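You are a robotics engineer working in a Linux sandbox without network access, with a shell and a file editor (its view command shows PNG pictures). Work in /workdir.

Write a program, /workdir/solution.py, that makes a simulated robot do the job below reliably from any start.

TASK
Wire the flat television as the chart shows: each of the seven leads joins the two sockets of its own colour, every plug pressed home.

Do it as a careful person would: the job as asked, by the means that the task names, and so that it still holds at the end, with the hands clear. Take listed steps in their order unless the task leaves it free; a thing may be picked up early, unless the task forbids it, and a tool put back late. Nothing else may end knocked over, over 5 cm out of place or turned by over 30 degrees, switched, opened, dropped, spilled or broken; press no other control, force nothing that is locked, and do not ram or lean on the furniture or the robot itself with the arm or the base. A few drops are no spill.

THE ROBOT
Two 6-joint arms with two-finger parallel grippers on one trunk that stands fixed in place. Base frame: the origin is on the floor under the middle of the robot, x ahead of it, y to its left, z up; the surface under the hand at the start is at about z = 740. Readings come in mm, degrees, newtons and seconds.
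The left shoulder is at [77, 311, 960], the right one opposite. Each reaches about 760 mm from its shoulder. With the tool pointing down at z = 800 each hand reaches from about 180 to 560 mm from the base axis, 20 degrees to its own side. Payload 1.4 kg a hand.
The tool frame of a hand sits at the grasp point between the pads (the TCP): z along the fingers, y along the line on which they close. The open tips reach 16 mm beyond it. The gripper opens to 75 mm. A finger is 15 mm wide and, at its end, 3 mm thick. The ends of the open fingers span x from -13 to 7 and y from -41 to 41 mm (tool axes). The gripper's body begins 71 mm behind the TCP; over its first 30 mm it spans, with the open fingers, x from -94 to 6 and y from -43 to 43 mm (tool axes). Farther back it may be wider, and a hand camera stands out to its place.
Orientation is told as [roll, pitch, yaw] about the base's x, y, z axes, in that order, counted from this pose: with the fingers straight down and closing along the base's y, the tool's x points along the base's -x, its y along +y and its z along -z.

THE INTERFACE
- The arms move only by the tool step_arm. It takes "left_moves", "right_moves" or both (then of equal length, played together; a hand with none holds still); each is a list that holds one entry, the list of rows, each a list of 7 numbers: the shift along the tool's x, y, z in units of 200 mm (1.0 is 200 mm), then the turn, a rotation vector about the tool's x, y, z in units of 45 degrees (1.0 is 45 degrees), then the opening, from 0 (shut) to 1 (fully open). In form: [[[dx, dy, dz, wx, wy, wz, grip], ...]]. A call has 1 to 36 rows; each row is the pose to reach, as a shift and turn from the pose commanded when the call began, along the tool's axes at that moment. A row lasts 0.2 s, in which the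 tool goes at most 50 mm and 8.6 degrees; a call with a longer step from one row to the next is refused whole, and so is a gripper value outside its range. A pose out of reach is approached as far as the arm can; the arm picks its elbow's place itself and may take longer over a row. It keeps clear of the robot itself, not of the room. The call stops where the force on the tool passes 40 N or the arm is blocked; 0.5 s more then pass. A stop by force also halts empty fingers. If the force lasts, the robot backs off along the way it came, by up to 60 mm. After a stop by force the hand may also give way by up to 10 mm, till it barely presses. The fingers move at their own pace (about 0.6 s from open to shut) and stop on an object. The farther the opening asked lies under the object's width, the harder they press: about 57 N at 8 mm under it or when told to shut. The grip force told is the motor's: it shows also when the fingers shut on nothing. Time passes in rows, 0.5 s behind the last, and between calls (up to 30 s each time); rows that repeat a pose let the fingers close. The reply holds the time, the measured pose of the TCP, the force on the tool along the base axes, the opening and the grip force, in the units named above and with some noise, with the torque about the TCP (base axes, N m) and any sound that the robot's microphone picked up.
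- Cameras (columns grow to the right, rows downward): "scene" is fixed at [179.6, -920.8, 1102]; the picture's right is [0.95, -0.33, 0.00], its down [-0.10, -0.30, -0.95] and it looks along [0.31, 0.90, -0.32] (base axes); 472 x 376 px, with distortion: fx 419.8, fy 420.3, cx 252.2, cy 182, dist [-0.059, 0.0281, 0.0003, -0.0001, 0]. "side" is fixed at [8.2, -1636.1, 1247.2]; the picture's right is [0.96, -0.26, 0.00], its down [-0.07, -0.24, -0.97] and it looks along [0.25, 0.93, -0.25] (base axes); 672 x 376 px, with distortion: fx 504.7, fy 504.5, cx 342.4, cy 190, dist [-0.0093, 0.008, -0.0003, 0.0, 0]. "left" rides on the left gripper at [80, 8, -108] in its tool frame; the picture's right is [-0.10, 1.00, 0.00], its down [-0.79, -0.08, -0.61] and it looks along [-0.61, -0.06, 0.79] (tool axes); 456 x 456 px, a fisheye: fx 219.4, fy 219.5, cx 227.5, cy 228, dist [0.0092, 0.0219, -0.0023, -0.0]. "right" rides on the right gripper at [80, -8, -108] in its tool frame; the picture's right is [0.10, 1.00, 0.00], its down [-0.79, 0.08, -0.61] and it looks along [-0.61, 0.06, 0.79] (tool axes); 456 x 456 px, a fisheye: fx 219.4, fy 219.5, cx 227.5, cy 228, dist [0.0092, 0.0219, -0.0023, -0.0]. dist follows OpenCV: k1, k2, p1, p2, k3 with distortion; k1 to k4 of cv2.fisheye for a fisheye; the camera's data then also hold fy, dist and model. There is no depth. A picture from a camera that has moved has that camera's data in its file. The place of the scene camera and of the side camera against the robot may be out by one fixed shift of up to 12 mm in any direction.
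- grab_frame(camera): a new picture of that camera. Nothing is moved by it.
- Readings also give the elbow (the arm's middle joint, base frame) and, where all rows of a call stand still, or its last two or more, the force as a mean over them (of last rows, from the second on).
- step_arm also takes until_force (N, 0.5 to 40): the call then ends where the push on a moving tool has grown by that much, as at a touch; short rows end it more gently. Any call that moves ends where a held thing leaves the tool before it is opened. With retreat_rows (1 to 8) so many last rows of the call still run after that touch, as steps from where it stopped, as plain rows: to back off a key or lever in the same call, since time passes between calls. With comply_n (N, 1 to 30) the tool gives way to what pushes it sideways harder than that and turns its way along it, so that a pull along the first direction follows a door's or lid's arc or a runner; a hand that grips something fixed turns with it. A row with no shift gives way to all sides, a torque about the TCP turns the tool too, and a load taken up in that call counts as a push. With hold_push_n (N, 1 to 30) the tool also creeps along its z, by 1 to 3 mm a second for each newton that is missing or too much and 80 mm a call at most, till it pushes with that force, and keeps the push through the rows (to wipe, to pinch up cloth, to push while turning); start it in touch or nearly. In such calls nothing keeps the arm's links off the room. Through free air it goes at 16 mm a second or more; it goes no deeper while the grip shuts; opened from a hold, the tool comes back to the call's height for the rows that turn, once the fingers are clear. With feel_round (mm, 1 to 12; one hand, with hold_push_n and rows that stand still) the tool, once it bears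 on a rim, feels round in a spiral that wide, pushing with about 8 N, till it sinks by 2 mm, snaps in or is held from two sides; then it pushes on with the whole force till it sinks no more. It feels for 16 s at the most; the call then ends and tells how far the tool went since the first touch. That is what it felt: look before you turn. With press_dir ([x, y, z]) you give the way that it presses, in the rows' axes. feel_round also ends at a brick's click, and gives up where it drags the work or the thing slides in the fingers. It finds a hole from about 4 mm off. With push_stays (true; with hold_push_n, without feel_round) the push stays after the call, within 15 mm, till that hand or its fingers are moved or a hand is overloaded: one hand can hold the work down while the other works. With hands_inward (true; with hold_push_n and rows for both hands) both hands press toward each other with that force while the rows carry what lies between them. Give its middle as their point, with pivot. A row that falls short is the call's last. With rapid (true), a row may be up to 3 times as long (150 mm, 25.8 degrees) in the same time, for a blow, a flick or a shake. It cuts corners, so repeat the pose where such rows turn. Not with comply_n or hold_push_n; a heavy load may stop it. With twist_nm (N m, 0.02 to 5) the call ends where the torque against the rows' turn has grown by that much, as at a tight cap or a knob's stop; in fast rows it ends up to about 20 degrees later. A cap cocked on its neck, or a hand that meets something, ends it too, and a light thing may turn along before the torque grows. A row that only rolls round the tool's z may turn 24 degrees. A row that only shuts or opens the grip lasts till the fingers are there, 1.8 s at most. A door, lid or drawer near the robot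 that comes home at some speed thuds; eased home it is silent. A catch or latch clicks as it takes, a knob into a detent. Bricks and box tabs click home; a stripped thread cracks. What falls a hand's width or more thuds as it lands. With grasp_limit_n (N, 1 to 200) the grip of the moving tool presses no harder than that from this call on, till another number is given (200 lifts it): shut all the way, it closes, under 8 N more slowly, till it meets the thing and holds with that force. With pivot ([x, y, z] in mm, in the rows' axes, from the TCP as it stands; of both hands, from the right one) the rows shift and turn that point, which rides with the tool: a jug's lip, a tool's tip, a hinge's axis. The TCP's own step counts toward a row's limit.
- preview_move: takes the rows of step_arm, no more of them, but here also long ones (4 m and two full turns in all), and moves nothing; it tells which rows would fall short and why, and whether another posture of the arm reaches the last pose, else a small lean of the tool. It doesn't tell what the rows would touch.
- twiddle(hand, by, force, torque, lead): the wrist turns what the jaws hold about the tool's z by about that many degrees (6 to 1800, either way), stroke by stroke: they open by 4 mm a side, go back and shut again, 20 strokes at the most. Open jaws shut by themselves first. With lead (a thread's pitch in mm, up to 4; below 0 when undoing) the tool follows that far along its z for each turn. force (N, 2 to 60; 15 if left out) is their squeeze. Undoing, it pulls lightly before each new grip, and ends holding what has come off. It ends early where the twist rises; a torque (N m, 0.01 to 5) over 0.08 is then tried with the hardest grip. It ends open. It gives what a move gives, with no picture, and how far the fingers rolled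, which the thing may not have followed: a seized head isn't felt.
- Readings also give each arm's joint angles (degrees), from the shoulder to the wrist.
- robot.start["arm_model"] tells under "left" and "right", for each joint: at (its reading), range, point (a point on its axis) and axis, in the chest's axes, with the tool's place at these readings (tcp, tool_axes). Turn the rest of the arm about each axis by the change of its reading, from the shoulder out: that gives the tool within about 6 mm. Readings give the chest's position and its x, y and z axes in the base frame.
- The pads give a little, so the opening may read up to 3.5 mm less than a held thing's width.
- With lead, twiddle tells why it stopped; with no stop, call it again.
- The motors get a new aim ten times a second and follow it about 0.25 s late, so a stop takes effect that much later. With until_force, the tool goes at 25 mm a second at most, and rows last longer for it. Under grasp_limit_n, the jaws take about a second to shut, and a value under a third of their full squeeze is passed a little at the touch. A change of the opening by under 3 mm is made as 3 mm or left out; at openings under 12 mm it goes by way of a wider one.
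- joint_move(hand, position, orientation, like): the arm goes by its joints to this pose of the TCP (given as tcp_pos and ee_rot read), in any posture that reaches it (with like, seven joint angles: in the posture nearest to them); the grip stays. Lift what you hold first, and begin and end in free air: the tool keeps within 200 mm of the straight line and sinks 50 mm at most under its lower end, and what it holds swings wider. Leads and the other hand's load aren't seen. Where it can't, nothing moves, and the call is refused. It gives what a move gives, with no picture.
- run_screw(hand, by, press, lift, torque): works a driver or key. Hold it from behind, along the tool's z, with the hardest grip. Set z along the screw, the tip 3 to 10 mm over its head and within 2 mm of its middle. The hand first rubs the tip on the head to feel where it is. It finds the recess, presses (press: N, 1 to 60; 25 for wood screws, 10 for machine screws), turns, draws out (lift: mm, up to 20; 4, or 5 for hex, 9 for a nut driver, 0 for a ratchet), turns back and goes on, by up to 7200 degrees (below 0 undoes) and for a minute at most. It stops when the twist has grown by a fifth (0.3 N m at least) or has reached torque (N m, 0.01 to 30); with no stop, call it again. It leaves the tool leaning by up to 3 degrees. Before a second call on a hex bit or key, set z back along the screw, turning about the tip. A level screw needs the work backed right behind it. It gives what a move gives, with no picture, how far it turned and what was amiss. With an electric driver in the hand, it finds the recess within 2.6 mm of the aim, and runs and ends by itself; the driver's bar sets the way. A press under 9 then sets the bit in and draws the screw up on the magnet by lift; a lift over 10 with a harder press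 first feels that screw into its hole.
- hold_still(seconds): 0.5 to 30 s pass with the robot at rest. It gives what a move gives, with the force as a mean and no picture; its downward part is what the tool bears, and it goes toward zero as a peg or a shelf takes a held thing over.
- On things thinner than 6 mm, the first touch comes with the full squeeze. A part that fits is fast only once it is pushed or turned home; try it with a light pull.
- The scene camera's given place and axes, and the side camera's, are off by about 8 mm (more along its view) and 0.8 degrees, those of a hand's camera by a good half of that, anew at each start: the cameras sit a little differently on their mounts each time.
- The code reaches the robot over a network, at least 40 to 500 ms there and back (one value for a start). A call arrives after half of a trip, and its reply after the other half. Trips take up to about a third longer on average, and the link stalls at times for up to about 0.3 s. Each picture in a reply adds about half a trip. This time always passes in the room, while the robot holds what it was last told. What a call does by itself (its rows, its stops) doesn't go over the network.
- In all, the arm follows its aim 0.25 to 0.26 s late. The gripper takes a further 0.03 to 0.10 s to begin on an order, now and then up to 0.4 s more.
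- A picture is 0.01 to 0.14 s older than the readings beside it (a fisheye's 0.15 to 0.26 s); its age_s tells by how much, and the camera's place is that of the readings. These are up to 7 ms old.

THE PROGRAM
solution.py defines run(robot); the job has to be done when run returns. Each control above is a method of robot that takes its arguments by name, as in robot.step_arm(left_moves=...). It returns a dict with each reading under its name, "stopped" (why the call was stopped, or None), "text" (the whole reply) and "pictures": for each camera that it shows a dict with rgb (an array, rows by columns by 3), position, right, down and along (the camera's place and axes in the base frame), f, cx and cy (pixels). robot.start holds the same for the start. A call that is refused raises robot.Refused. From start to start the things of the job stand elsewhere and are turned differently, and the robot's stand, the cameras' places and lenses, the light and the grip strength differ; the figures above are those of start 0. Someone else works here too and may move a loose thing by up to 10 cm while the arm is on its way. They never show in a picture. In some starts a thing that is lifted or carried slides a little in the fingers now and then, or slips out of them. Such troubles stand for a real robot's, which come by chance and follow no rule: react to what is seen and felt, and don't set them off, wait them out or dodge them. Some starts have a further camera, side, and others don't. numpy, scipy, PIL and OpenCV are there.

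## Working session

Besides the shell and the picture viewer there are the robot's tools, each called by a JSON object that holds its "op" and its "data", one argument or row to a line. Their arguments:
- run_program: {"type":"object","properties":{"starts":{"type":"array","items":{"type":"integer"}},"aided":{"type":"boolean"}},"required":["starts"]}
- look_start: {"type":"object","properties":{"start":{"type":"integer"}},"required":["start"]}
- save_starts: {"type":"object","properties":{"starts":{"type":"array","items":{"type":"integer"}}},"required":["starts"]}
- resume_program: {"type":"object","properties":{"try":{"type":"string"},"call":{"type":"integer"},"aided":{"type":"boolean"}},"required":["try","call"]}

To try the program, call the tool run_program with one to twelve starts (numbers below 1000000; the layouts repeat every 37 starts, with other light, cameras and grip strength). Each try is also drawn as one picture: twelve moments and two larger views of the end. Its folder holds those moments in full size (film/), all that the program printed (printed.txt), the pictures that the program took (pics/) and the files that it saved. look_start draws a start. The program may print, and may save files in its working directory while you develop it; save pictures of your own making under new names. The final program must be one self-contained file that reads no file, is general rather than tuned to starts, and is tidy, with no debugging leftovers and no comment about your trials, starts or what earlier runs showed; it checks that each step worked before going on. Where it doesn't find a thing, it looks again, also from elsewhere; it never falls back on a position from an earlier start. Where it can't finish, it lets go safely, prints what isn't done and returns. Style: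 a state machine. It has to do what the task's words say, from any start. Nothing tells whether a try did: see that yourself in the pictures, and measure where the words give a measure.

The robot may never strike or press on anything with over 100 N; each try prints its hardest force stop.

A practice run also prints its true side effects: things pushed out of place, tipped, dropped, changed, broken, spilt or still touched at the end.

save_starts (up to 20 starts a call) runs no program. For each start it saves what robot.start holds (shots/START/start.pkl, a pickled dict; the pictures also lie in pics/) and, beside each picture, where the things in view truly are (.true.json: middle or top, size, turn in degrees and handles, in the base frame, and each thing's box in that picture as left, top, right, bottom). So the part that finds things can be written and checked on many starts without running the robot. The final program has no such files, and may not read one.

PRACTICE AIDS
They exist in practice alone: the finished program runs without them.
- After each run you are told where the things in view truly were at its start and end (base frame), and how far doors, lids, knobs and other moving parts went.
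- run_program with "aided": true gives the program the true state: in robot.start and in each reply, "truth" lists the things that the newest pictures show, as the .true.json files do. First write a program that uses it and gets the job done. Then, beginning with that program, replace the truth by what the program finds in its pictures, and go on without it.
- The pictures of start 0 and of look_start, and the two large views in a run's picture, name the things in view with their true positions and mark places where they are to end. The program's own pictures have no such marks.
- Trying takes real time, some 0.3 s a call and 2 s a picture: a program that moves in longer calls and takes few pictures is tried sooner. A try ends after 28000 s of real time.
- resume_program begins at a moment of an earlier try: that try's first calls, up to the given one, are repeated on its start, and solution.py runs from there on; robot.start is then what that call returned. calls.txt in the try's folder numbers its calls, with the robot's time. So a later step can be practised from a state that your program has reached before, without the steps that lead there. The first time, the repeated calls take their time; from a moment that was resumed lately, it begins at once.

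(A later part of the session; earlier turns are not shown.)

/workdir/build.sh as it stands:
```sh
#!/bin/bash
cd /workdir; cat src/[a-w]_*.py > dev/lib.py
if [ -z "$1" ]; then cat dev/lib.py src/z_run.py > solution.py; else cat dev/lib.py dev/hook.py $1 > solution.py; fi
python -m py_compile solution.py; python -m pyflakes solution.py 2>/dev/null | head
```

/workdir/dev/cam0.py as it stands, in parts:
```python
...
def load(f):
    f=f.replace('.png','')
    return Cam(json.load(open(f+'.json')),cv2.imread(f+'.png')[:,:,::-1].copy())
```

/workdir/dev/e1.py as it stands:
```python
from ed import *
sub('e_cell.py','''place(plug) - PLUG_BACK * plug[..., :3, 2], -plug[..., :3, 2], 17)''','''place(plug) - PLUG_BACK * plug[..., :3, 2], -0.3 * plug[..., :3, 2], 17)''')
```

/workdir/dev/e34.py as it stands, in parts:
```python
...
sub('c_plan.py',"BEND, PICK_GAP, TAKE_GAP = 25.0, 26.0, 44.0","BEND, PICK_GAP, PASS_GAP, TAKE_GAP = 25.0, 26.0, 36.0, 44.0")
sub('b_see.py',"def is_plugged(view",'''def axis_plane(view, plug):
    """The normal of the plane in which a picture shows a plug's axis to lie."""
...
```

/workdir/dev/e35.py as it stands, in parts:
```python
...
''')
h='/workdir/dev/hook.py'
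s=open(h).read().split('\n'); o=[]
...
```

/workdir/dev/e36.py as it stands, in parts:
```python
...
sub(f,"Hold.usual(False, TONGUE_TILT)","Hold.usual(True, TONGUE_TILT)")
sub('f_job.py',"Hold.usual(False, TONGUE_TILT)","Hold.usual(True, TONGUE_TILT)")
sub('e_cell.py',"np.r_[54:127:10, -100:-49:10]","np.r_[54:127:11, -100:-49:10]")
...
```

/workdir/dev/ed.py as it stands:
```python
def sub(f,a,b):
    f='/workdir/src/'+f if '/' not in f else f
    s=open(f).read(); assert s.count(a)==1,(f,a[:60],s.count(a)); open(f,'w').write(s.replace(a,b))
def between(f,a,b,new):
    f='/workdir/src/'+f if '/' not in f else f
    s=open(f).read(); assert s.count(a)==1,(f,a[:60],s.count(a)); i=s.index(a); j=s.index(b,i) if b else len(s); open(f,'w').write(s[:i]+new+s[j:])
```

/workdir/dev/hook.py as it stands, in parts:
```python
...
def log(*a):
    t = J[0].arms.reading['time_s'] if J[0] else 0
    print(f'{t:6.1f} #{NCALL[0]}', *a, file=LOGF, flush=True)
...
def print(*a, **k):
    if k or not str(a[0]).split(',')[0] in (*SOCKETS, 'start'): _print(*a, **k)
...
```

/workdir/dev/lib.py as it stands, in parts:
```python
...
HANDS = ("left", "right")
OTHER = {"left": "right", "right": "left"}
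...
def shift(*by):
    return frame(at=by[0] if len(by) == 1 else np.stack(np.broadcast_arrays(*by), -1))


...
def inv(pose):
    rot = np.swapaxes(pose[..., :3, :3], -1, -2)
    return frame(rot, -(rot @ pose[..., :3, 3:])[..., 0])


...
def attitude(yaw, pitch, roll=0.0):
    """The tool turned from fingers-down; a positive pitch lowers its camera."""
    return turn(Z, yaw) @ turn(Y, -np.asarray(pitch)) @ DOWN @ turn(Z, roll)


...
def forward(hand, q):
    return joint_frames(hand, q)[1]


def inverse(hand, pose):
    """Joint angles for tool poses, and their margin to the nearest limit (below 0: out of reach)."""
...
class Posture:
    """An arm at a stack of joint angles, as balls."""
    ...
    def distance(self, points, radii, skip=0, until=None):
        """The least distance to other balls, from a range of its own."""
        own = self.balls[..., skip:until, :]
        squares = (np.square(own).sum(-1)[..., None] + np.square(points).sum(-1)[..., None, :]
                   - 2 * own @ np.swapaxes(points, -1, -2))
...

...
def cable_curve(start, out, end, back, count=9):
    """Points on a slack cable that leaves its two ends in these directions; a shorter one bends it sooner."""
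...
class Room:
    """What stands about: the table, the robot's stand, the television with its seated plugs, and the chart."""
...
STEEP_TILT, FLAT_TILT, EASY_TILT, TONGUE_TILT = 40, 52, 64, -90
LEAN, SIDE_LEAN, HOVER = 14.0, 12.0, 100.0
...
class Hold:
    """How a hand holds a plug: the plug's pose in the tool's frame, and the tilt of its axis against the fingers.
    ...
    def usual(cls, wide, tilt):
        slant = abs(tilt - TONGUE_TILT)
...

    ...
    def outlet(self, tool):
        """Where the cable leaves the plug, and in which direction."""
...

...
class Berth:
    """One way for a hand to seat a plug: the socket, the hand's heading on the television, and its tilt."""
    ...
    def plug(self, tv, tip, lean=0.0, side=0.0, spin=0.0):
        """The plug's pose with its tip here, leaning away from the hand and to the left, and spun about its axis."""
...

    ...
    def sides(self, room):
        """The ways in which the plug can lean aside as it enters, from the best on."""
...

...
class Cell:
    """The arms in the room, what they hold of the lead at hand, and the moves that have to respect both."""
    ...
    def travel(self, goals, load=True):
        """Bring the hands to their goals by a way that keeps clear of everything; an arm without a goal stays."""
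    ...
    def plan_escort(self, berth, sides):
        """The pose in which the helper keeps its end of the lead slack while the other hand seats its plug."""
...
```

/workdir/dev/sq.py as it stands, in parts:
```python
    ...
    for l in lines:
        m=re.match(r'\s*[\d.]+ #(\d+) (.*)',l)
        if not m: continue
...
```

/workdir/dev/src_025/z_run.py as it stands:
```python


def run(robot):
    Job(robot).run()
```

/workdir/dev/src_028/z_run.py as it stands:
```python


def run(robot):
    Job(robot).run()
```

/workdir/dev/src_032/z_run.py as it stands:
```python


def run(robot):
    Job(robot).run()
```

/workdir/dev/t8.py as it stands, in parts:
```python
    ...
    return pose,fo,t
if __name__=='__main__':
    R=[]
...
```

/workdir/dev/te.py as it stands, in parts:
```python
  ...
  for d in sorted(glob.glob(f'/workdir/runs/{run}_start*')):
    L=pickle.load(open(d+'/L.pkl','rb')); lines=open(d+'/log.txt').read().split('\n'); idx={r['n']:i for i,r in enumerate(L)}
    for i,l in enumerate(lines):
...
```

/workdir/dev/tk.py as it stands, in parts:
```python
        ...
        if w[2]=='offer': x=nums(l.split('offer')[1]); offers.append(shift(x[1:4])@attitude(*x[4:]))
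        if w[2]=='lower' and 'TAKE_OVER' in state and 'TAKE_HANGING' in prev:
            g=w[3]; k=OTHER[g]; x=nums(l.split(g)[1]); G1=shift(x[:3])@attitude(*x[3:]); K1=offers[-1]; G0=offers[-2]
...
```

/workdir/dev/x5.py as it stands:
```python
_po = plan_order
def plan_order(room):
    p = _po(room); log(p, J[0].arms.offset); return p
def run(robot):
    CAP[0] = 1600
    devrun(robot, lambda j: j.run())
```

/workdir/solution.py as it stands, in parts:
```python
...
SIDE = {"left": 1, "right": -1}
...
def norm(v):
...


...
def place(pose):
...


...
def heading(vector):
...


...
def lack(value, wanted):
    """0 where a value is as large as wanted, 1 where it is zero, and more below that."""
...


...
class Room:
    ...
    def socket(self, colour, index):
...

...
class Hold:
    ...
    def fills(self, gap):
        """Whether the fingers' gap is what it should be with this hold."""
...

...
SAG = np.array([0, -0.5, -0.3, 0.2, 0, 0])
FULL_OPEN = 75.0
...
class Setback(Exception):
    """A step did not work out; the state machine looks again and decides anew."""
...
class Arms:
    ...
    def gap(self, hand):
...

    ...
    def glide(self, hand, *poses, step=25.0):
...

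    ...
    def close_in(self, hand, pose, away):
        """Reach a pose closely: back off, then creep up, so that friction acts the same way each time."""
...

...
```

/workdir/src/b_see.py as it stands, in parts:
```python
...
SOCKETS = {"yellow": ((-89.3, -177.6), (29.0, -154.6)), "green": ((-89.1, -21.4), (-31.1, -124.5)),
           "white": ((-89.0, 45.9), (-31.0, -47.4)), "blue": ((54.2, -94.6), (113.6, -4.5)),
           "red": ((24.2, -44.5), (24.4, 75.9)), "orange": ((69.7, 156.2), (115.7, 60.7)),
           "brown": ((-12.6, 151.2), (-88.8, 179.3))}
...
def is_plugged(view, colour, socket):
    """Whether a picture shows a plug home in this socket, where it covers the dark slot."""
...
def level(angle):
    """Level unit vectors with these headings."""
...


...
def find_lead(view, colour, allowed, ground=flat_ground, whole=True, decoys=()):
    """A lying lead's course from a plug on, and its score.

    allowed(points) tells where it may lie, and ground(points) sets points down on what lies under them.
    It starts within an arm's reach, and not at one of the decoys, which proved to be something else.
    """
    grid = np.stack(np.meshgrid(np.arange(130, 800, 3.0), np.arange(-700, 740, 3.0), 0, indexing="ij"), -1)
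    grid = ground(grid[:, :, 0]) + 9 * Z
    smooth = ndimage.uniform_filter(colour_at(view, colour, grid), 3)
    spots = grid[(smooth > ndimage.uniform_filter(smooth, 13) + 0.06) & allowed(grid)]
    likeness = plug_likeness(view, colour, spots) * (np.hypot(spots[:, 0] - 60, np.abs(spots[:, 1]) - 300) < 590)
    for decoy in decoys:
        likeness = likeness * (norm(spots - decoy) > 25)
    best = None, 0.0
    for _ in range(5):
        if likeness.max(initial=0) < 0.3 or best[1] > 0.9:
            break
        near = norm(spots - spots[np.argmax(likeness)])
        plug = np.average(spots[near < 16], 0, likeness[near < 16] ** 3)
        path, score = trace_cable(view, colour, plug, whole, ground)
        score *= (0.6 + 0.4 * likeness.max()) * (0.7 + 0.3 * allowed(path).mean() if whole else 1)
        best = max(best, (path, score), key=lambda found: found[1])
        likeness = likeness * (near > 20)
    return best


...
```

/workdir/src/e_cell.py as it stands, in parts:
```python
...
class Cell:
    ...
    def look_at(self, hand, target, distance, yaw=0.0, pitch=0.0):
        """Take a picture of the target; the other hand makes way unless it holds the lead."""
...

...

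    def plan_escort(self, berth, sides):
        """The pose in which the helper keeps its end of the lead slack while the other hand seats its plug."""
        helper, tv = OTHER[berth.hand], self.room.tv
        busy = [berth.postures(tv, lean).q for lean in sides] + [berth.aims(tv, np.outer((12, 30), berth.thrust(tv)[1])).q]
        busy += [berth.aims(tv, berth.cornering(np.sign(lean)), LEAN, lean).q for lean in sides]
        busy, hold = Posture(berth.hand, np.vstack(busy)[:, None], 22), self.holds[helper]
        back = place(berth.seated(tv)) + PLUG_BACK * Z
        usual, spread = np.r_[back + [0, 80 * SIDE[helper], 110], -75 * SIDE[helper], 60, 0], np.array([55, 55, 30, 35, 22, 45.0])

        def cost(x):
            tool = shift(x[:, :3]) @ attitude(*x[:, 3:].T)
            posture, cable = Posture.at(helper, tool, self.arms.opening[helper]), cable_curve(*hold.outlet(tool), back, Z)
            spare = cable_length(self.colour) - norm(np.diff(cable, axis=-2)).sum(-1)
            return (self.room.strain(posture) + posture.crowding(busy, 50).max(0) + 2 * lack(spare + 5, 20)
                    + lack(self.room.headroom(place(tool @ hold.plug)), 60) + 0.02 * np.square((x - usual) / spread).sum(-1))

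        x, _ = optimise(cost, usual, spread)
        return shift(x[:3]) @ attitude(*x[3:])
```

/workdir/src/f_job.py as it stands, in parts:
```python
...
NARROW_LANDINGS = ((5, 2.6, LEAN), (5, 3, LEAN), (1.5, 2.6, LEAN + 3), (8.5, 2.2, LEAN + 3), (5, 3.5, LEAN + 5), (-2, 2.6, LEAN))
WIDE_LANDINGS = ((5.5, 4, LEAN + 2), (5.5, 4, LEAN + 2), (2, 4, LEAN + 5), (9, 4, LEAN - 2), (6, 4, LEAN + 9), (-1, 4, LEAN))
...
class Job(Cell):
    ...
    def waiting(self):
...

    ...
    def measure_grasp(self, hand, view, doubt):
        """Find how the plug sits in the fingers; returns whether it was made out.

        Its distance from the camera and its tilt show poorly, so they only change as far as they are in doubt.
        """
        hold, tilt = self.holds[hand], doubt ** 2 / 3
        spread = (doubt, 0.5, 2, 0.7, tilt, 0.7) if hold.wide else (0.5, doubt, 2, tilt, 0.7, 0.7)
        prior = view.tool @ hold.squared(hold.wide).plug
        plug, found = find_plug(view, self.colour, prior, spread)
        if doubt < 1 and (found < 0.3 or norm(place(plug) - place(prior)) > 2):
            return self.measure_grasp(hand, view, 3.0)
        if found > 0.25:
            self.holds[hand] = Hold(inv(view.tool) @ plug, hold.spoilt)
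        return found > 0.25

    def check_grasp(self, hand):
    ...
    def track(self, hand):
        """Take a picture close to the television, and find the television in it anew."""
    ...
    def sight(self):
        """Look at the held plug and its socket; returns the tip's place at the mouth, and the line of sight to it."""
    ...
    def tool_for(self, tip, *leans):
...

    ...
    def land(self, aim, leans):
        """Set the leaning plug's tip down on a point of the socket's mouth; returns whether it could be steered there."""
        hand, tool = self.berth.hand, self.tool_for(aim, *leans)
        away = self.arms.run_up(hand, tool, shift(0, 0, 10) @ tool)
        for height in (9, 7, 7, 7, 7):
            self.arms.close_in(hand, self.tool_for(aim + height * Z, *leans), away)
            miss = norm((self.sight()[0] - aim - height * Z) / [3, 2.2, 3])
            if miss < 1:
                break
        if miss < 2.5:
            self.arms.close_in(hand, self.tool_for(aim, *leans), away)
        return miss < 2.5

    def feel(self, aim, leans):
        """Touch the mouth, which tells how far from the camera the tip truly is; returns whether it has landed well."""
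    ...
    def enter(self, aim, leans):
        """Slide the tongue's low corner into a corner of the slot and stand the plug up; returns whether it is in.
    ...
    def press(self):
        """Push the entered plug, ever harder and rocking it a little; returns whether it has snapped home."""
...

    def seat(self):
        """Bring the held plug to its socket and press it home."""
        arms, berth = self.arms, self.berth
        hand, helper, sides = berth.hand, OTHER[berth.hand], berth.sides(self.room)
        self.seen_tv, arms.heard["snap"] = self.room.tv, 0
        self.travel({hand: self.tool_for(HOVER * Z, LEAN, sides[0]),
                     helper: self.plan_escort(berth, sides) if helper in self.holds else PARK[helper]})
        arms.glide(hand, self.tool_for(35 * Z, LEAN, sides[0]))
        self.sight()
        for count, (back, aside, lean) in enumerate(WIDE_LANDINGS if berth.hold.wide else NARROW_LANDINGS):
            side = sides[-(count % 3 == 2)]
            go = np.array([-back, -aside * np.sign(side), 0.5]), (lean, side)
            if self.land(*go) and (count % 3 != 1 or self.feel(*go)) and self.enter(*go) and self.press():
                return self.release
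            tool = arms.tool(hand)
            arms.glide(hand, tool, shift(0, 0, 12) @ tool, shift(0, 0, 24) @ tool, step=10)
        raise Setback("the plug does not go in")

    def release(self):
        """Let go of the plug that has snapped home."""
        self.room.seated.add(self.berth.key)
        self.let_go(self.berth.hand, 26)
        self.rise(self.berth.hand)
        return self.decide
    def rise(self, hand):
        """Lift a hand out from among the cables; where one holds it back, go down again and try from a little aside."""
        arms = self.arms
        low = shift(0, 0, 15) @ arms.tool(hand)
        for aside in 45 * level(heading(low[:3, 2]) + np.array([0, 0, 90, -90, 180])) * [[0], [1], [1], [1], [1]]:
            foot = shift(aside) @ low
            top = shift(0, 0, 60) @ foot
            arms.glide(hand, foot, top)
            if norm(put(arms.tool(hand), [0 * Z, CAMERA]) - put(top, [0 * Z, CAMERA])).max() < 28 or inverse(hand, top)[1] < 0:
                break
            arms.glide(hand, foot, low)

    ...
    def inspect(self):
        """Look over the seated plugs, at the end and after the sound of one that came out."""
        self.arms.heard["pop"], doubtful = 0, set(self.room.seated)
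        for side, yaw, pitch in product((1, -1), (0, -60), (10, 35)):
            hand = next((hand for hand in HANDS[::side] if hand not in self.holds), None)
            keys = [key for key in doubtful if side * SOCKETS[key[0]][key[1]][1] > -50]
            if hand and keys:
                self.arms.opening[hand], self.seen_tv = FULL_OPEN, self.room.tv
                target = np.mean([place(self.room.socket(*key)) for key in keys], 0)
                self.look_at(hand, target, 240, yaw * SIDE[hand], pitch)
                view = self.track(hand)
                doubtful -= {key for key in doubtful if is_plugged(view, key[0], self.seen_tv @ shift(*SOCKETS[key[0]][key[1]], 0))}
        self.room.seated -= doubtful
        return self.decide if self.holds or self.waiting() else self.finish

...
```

View /workdir/runs/032_start5/film/04_400s.png

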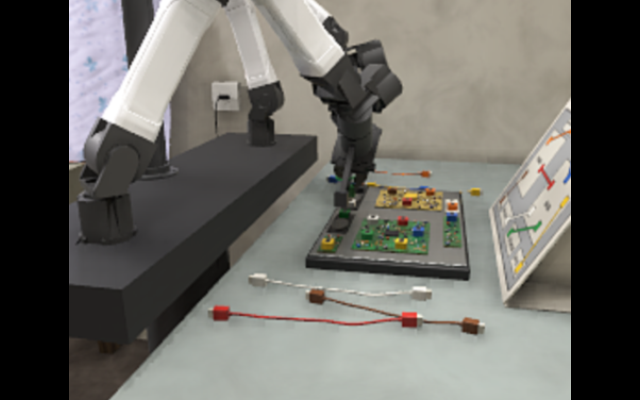

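```bash
cd /workdir && ./build.sh dev/x5.py >/dev/null; grep "offer" runs/032_start5/log.txt | awk '{print $2,$3,$4,$5,$6,$7,$8,$9,$10,$11,$12}' | head -20; cat > dev/t_wrap.py <<'EOF'
import pickle, numpy as np, sys, re, glob
sys.path.insert(0,'/workdir/dev')
from lib import *
np.set_printoptions(precision=0, suppress=True, linewidth=200)
class A:
    def __init__(s): s.q={}; s.opening={h:12 for h in HANDS}
    def joints(s,h): return s.q[h]
    def tool(s,h): return forward(h,s.q[h])
    def sweep(s,st): s.st=st
def cases(d):
    L={r['n']:r for r in pickle.load(open(d+'/L.pkl','rb'))}
    offer=None; prev=None
    for l in open(d+'/log.txt'):
        m=re.match(r'\s*[\d.]+ #(\d+) (.*)',l)
        if not m: continue
        n,s=int(m[1]),m[2].strip()
        if s.startswith('offer'):
            v=list(map(float,re.findall(r'-?[\d.]+',s))); offer=shift(v[1:4])@attitude(*v[4:7])
        if s.split()[0].isupper() and s.split()[0] in ('SEAT','TAKE_HANGING','TAKE_OVER','RECOVER','RELEASE','FETCH'):
            if s.startswith('SEAT') and prev=='TAKE_HANGING':
                b=eval(s[s.index('('):s.index('{')]); H=eval(s[s.index('{'):])
                if len(H)==2 and n in L:
                    tips=[]
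                    yield n,L[n],offer,b,H
            prev=s.split()[0]
def setup(r,offer,b,H):
    c=Cell.__new__(Cell); c.arms=A(); c.room=Room(); c.room.tv=r['tv']; c.colour=b[1][0]
    c.holds={h:Hold.usual(v[2]=='w',v[0]) for h,v in H.items()}
    c.arms.q={r['h']:inverse(r['h'],r['tool'])[0],OTHER[r['h']]:inverse(OTHER[r['h']],offer)[0]}
    berth=Berth(b[0],*b[1],b[2],STEEP_TILT if b[3] else FLAT_TILT); sides=berth.sides(c.room)
    goals={b[0]:berth.plug(c.room.tv,HOVER*Z,LEAN,sides[0])@inv(c.holds[b[0]].plug),OTHER[b[0]]:c.plan_escort(berth,sides)}
    return c,goals
def trace(c):
    out=[]
    Q={h:np.vstack([c.arms.q[h],*c.arms.st[h]]) for h in HANDS}
    t=np.linspace(0,len(Q['left'])-1,12)
    P={h:Posture(h,np.array([np.interp(t,np.arange(len(Q[h])),Q[h][:,j]) for j in range(6)]).T,12) for h in HANDS}
    cab=cable_curve(*c.holds['left'].outlet(P['left'].tool),*c.holds['right'].outlet(P['right'].tool),13)
    return {h:P[h].distance(cab[:,2:-2],2) for h in HANDS},P
if __name__=='__main__':
  for d in sys.argv[1:]:
    d='/workdir/runs/'+d.replace('_','_start')
    for n,r,offer,b,H in cases(d):
        c,goals=setup(r,offer,b,H); c.travel(goals); D,P=trace(c)
        print(d[-6:],n,b,'L',D['left'].min().round(),'R',D['right'].min().round(), 'roll',[round(P[h].q[-1,5]-P[h].q[0,5]) for h in HANDS])
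EOF
python dev/t_wrap.py 032_5 032_2 032_4 032_7
```

```text
#62 offer 0.53 [ 388. -64. 1076.] [ 59. 28. -60.]
#65 offer 1.90 [ 341. -79. 1126.] [ 56. 34. -79.]
#71 offer 0.52 [ 365. -45. 1087.] [ 61. 29. -53.]
#76 offer 1.06 [ 435. -64. 1120.] [ 33. 34. -84.]
#82 offer 0.52 [ 335. -21. 1081.] [ 62. 29. -54.]
#85 offer 0.48 [ 434. -32. 1095.] [ 8. 39. -61.]
#91 offer 0.55 [ 372. -35. 1074.] [ 48. 27. -46.]
#245 offer 0.31 [ 405. 82. 1106.] [-22. 33. 121.] 
#268 offer 0.52 [ 413. -93. 1055.] [ 72. 61. 144.]
#288 offer 0.66 [ 403. 28. 1130.] [93. 63. -4.] 
#293 offer 1.18 [ 447. -64. 1142.] [11. 46. 27.] 
#298 offer 0.56 [ 480. -134. 1129.] [-21. 49. 51.] 
#417 offer 0.71 [ 334. 49. 1104.] [ 90. 42. 147.]
#435 offer 0.76 [ 345. -59. 1140.] [83. 80. -7.] 
#455 offer 0.81 [ 323. -32. 1131.] [85. 55. 21.] 
#551 offer 0.76 [ 481. -42. 1140.] [15. 41. 87.] 
#707 offer 0.71 [ 324. -71. 1084.] [ 62. 29. -49.]
#713 offer 0.66 [ 377. -83. 1092.] [ 51. 30. -58.]
#716 offer 1.23 [ 373. -159. 1113.] [30. 34. 10.] 
#723 offer 0.44 [ 351. -135. 1083.] [41. 28. 50.] 
start5 107 ('right', ('green', 1), 90, False) L 4.0 R -1.0 roll [-110, -3]
start5 311 ('left', ('green', 1), -90, False) L -17.0 R 12.0 roll [-99, -133]
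start5 472 ('left', ('white', 1), -90, False) L 7.0 R 11.0 roll [-15, -13]
start5 568 ('left', ('red', 0), -90, False) L -11.0 R 11.0 roll [-54, -127]
start5 738 ('right', ('blue', 0), 90, False) L 6.0 R 3.0 roll [-72, -88]
start5 977 ('right', ('yellow', 1), 90, False) L 16.0 R -18.0 roll [-143, -100]
start5 1105 ('left', ('brown', 0), -90, False) L -9.0 R 14.0 roll [-127, -98]
start5 1237 ('left', ('orange', 1), -90, False) L 4.0 R 11.0 roll [1, -119]
start2 83 ('right', ('green', 1), 90, False) L 6.0 R 1.0 roll [-45, -89]
start2 170 ('left', ('white', 1), -90, False) L -7.0 R 9.0 roll [-55, -158]
start2 241 ('right', ('red', 0), 90, False) L -2.0 R 6.0 roll [-53, 11]
start2 305 ('right', ('blue', 0), 90, False) L 7.0 R -3.0 roll [11, -62]
start2 396 ('right', ('yellow', 1), 90, False) L 14.0 R -2.0 roll [-117, -108]
start2 486 ('left', ('orange', 1), -90, False) L 4.0 R 10.0 roll [16, -119]
start2 565 ('left', ('brown', 0), -90, False) L -1.0 R 14.0 roll [-111, -105]
start4 93 ('left', ('blue', 1), 0, False) L 4.0 R 4.0 roll [90, 35]
start4 184 ('right', ('green', 1), 90, False) L 0.0 R 8.0 roll [58, -133]
start4 292 ('right', ('yellow', 1), 90, False) L 12.0 R -3.0 roll [-120, -65]
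start4 404 ('left', ('orange', 1), 0, False) L 0.0 R 35.0 roll [55, 24]
start4 526 ('left', ('white', 1), -90, False) L 4.0 R 17.0 roll [-29, -162]
start4 642 ('right', ('brown', 0), 90, False) L 6.0 R 5.0 roll [-113, -17]
start4 753 ('left', ('red', 0), -90, False) L 2.0 R 1.0 roll [-27, -61]
start7 106 ('right', ('green', 1), 90, False) L 6.0 R -0.0 roll [19, -62]
start7 203 ('left', ('white', 1), -90, False) L 0.0 R 13.0 roll [-95, -143]
start7 281 ('right', ('red', 0), 90, False) L -3.0 R 6.0 roll [-59, 8]
start7 349 ('right', ('blue', 0), 90, False) L 7.0 R -3.0 roll [-10, -57]
start7 411 ('right', ('yellow', 1), 90, False) L 13.0 R -11.0 roll [-113, -118]
start7 509 ('left', ('orange', 1), -90, False) L -5.0 R 11.0 roll [-57, -141]
start7 592 ('left', ('brown', 0), -90, False) L -1.0 R 12.0 roll [-117, -116]
```

```bash
cd /workdir/dev && cat > e60.py <<'EOF'
from ed import *
sub('b_see.py', '''    It starts within an arm's reach, and not at one of the decoys, which proved to be something else.''',
 '''    It starts in plain view and within an arm's reach, and not at one of the decoys, which proved to be something else.''')
sub('b_see.py', '''    spots = grid[(smooth > ndimage.uniform_filter(smooth, 13) + 0.06) & allowed(grid)]
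''', '''    spots = grid[(smooth > ndimage.uniform_filter(smooth, 13) + 0.06) & allowed(grid) & (norm(grid - view.eye) < 600)]
''')
sub('f_job.py', '''        if found > 0.25:
            self.holds[hand] = Hold(inv(view.tool) @ plug, hold.spoilt)
        return found > 0.25
''', '''        seen, gap = Hold(inv(view.tool) @ plug, hold.spoilt), self.arms.gap(hand)
        if found < 0.25 or hold.fills(gap) and not seen.fills(gap):
            return False
        self.holds[hand] = seen
        return True
''')
sub('f_job.py', '''        for height in (9, 7, 7, 7, 7):
            self.arms.close_in(hand, self.tool_for(aim + height * Z, *leans), away)
            miss = norm((self.sight()[0] - aim - height * Z) / [3, 2.2, 3])
            if miss < 1:
                break
''', '''        for count, height in enumerate((9, 7, 7, 7, 7)):
            self.arms.close_in(hand, self.tool_for(aim + height * Z, *leans), away)
            miss = norm((self.sight()[0] - aim - height * Z) / [3, 2.2, 3])
            if miss < 1 or miss > 9 - 2 * count > 0 < count:
                break
''')
sub('f_job.py', '''            if miss < 1 or miss > 9 - 2 * count > 0 < count:
''', '''            if miss < 1 or count > 0 and miss > 8 - 1.3 * count:
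''')
between('f_job.py', '''        for count, (back, aside, lean) in enumerate(WIDE_LANDINGS''', '''        raise Setback("the plug does not go in")''',
'''        for count, (back, aside, lean) in enumerate(WIDE_LANDINGS if berth.hold.wide else NARROW_LANDINGS):
            side = sides[-(count % 3 == 2)]
            go = np.array([-back, -aside * np.sign(side), 0.5]), (lean, side)
            landed = self.land(*go)
            if landed and (count % 3 != 1 or self.feel(*go)) and self.enter(*go) and self.press():
                return self.release
            tool = arms.tool(hand)
            arms.glide(hand, tool, shift(0, 0, 12) @ tool, shift(0, 0, 24) @ tool, step=10)
            if not landed:
                # Something holds the hand back: lean the other way, and let the lead hang slacker.
                arms.sag[hand], sides = SAG.copy(), sides[::-1]
                if helper in self.holds:
                    self.travel({helper: self.plan_escort(berth, sides, slack=50)})
''')
sub('e_cell.py', '''    def plan_escort(self, berth, sides):''', '''    def plan_escort(self, berth, sides, slack=15):''')
sub('e_cell.py', '''2 * lack(spare + 5, 20)''', '''2 * lack(spare + 20 - slack, 20)''')
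between('f_job.py', '''        self.arms.heard["pop"], doubtful = 0, set(self.room.seated)''', '''        return self.decide if self.holds or self.waiting() else self.finish''',
'''        self.arms.heard["pop"], doubtful, sought = 0, set(self.room.seated), set()
        for side, yaw, pitch in product((1, -1), (0, -60), (10, 35)):
            hand = next((hand for hand in HANDS[::side] if hand not in self.holds), None)
            keys = {key for key in doubtful if side * SOCKETS[key[0]][key[1]][1] > -50}
            if not (hand and keys):
                continue
            self.arms.opening[hand], self.seen_tv = FULL_OPEN, self.room.tv
            with suppress(Setback):
                self.look_at(hand, np.mean([place(self.room.socket(*key)) for key in keys], 0), 240, yaw * SIDE[hand], pitch)
                view = self.track(hand)
                sought |= keys
                doubtful = {(colour, index) for colour, index in doubtful
                            if not is_plugged(view, colour, self.seen_tv @ shift(*SOCKETS[colour][index], 0))}
        self.room.seated -= doubtful & sought
''')
sub('f_job.py', '''        for aside in 45 * level(heading(low[:3, 2]) + np.array([0, 0, 90, -90, 180])) * [[0], [1], [1], [1], [1]]:
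''', '''        for aside in (0 * Z, *45 * level(heading(low[:3, 2]) + np.array([0, 90, -90, 180]))):
''')
EOF
python e60.py && cd .. && ./build.sh dev/x5.py && python -c "import ast;ast.parse(open('solution.py').read())" && grep -n "miss" runs/032_start2/log.txt | head -2; python - <<'EOF'
import re,glob,numpy as np
# distribution of misses at the 2nd..5th look of a landing that ended in ENTER
for d in sorted(glob.glob('/workdir/runs/032*')):
    seq=[]
    for l in open(d+'/log.txt'):
        m=re.match(r'\s*[\d.]+ #(\d+) (.*)',l)
        if not m: continue
        s=m[2].strip()
        if s.startswith('SEAT'): seq=[]
        if s.startswith('tip'): seq.append(np.array(list(map(float,re.findall(r'-?[\d.]+',s)[:3]))))
        if s.startswith('ENTER'):
            aim=np.array(list(map(float,re.findall(r'-?[\d.]+',s)[:3])))
            ms=[round(float(np.linalg.norm((t-aim-[0,0,7])/[3,2.2,3])),1) for t in seq[1:]]
            if len(ms)>1 and max(ms[1:])>3.5: print(d[-6:],m[1],ms)
            seq=[None]
EOF
```

```text
start0 138 [3.3, 0.7, 3.8]
start0 253 [19.6, 16.8, 15.9, 15.9, 15.9, 16.7, 16.0, 16.2, 15.7, 15.7, 2.3, 2.4, 1.7, 1.8, 1.0, 3.4]
start0 428 [1.0, 2.7, 4.3, 1.0, 1.0, 3.1]
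start0 526 [3.6, 1.3, 0.7, 3.7]
start0 788 [2.7, 0.3, 3.9]
start0 822 [1.8, 0.2, 3.9]
start0 900 [2.5, 0.9, 22.2]
start0 910 [0.9, 0.3, 2.4, 23.3]
start0 930 [1.5, 1.3, 3.0, 1.5, 1.4, 5.7, 5.7, 13.6, 12.3]
start0 948 [3.5, 1.4, 1.1, 0.8, 2.1, 2.5, 23.4, 22.9]
start0 958 [1.3, 0.6, 2.1, 4.2]
start0 1107 [1.4, 3.6]
start1 70 [0.8, 3.9]
start1 83 [1.0, 3.8]
start1 176 [1.5, 0.6, 3.6]
start1 322 [2.1, 0.6, 4.0]
start1 366 [0.8, 3.6]
start1 413 [1.9, 0.3, 3.7]
start1 441 [1.2, 0.8, 3.9]
start1 516 [1.0, 3.6]
start1 529 [1.2, 3.6]
start1 662 [2.4, 1.3, 1.0, 8.4]
start1 677 [1.3, 0.9, 2.9, 2.7, 0.9, 3.7]
start1 741 [0.9, 3.8]
start1 773 [1.4, 0.9, 3.6]
tart10 121 [4.7, 1.4, 0.6, 3.6]
tart10 187 [3.2, 1.4, 0.7, 4.1]
tart10 219 [2.1, 0.9, 4.5]
tart10 298 [4.2, 0.6, 3.7]
tart10 323 [4.0, 1.1, 0.9, 3.8]
tart10 376 [2.7, 1.3, 0.5, 3.6]
tart10 391 [2.9, 0.7, 3.9]
tart10 525 [2.0, 0.4, 3.9]
tart10 572 [3.6, 1.1, 0.8, 3.6]
tart10 603 [2.7, 0.6, 18.7]
tart10 616 [1.0, 3.4, 2.7, 1.1, 18.0]
tart10 709 [3.0, 0.9, 4.4]
tart10 721 [2.7, 1.4, 0.6, 2.2, 4.8]
tart10 735 [0.9, 0.4, 1.6, 24.9, 14.4, 14.4]
tart10 747 [1.4, 1.9, 4.1, 2.9, 4.9]
tart10 760 [1.0, 1.7, 0.7, 0.4, 5.2]
tart10 772 [4.9, 3.2, 1.5, 0.4, 14.1]
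tart10 785 [1.1, 0.9, 5.4]
tart10 800 [1.2, 1.3, 3.0, 1.0, 0.4, 4.1]
tart13 95 [2.5, 1.1, 0.5, 3.6]
tart13 185 [0.7, 3.7]
tart13 215 [0.7, 3.6]
tart13 313 [4.4, 1.6, 0.5, 3.8]
tart13 328 [1.2, 3.7]
tart13 580 [1.1, 3.6]
tart13 701 [1.4, 0.6, 4.0]
tart13 763 [4.0, 0.5, 3.8]
tart13 797 [2.5, 1.3, 0.3, 3.9]
tart18 168 [6.7, 5.7, 6.0, 5.9, 6.3, 6.2, 5.9, 6.0, 5.9, 5.7, 2.4, 1.9, 1.5, 1.5, 1.1, 7.5]
tart18 182 [3.5, 2.7, 2.1, 2.5, 2.4, 12.6]
tart18 203 [0.7, 1.0, 2.3, 2.2, 1.0, 2.9, 6.0, 22.3, 13.5]
tart18 223 [5.1, 3.8, 2.9, 2.5, 2.2, 2.4, 2.8, 2.8, 3.1]
tart18 243 [2.0, 0.5, 8.7]
tart18 701 [2.7, 0.3, 3.9]
tart18 716 [3.2, 0.2, 3.6]
tart18 795 [2.7, 0.8, 18.4]
tart18 810 [1.0, 0.4, 2.6, 4.2, 1.2, 3.4]
tart18 842 [2.4, 0.7, 3.6]
start2 99 [4.9, 3.6, 2.4, 1.8, 1.7, 17.7]
start2 127 [1.0, 3.9]
start2 249 [0.8, 4.0]
start2 264 [2.5, 1.0, 3.6]
start2 332 [1.7, 0.5, 4.2]
start2 404 [1.0, 3.9]
start2 433 [0.6, 0.6, 3.8]
start2 530 [1.9, 1.3, 0.4, 3.7]
start4 192 [0.8, 3.7]
start4 207 [4.0, 0.9, 3.6]
start4 302 [2.5, 0.7, 19.5]
start4 414 [4.6, 0.8, 3.9]
start4 450 [2.9, 1.0, 0.2, 3.7]
start4 540 [4.2, 1.6, 1.1, 0.2, 4.0]
start4 570 [0.7, 3.7]
start4 671 [1.3, 0.3, 3.9]
start4 681 [1.6, 0.2, 1.8, 3.8]
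start4 763 [3.8, 1.0, 3.9]
start4 811 [2.3, 1.4, 0.3, 1.6, 2.2, 0.6, 3.9]
start5 387 [0.6, 3.7]
start5 480 [0.5, 4.1]
start5 510 [2.5, 0.5, 3.7]
start5 578 [2.3, 0.4, 3.8]
start5 672 [1.7, 0.6, 3.6]
start5 770 [10.1, 8.4, 7.1, 6.4, 5.9, 5.7, 5.9, 5.5, 6.0, 5.7, 1.3, 0.7, 13.9]
start5 806 [1.8, 2.0, 1.6, 1.9, 1.9, 2.2, 1.3, 0.9, 1.7, 2.3, 1.1, 1.4, 1.7, 1.3, 1.6, 12.8]
start5 856 [3.5, 2.8, 2.3, 1.8, 1.8, 2.7, 17.1, 18.7, 18.5]
start5 875 [1.8, 1.1, 1.2, 1.0, 1.4, 1.8, 0.8, 3.8]
start5 901 [2.9, 0.6, 3.9]
start5 985 [1.1, 23.0]
start5 1000 [1.7, 0.3, 10.1, 4.7, 1.1, 19.7]
start5 1014 [0.8, 0.5, 2.7, 3.1, 3.5, 3.7]
start5 1047 [1.9, 0.6, 4.1]
start5 1278 [1.1, 3.6]
start6 92 [2.0, 0.6, 14.9]
start6 107 [1.0, 0.2, 2.8, 2.6, 1.1, 3.6]
start6 126 [3.3, 1.5, 0.4, 3.8]
start6 179 [2.8, 2.4, 0.2, 4.1]
start6 192 [1.2, 3.8]
start6 243 [2.6, 1.0, 4.1]
start6 263 [5.3, 1.9, 1.4, 0.3, 18.4]
start6 278 [1.0, 0.2, 2.0, 2.5, 0.8, 18.3]
start6 312 [1.1, 0.3, 1.8, 18.4, 19.6, 18.6]
start6 328 [1.3, 0.4, 1.8, 2.1, 18.7, 20.3, 19.3]
start6 380 [1.5, 4.2]
start6 444 [1.9, 0.3, 21.4]
start6 459 [0.9, 0.5, 2.6, 4.0, 0.7, 4.0]
start6 551 [9.1, 5.8, 4.1, 8.5, 6.1, 2.7, 1.6, 0.4, 2.3, 2.9]
start6 601 [3.4, 1.7, 1.1, 1.3, 0.8, 19.7]
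start6 618 [2.7, 0.6, 2.5, 2.3, 2.1, 0.5, 3.8]
start6 702 [3.1, 1.2, 0.5, 4.5]
start6 859 [17.9, 15.6, 14.3, 13.9, 13.7, 13.4, 13.4, 13.2, 13.1, 13.2, 19.6, 12.1, 4.9, 2.1, 1.0, 3.4]
start7 116 [3.6, 0.9, 3.7]
start7 131 [4.6, 0.8, 15.5]
start7 144 [0.9, 2.5, 2.2, 1.2, 3.7]
start7 215 [2.0, 1.1, 0.6, 3.7]
start7 291 [2.1, 0.8, 3.7]
start7 376 [2.9, 1.9, 0.7, 3.6]
start7 523 [1.6, 2.8, 1.1, 0.3, 3.8]
start7 555 [1.4, 0.6, 3.8]
start7 632 [3.3, 0.5, 15.4]
start7 645 [1.2, 8.8, 3.1, 1.2, 4.0]
```

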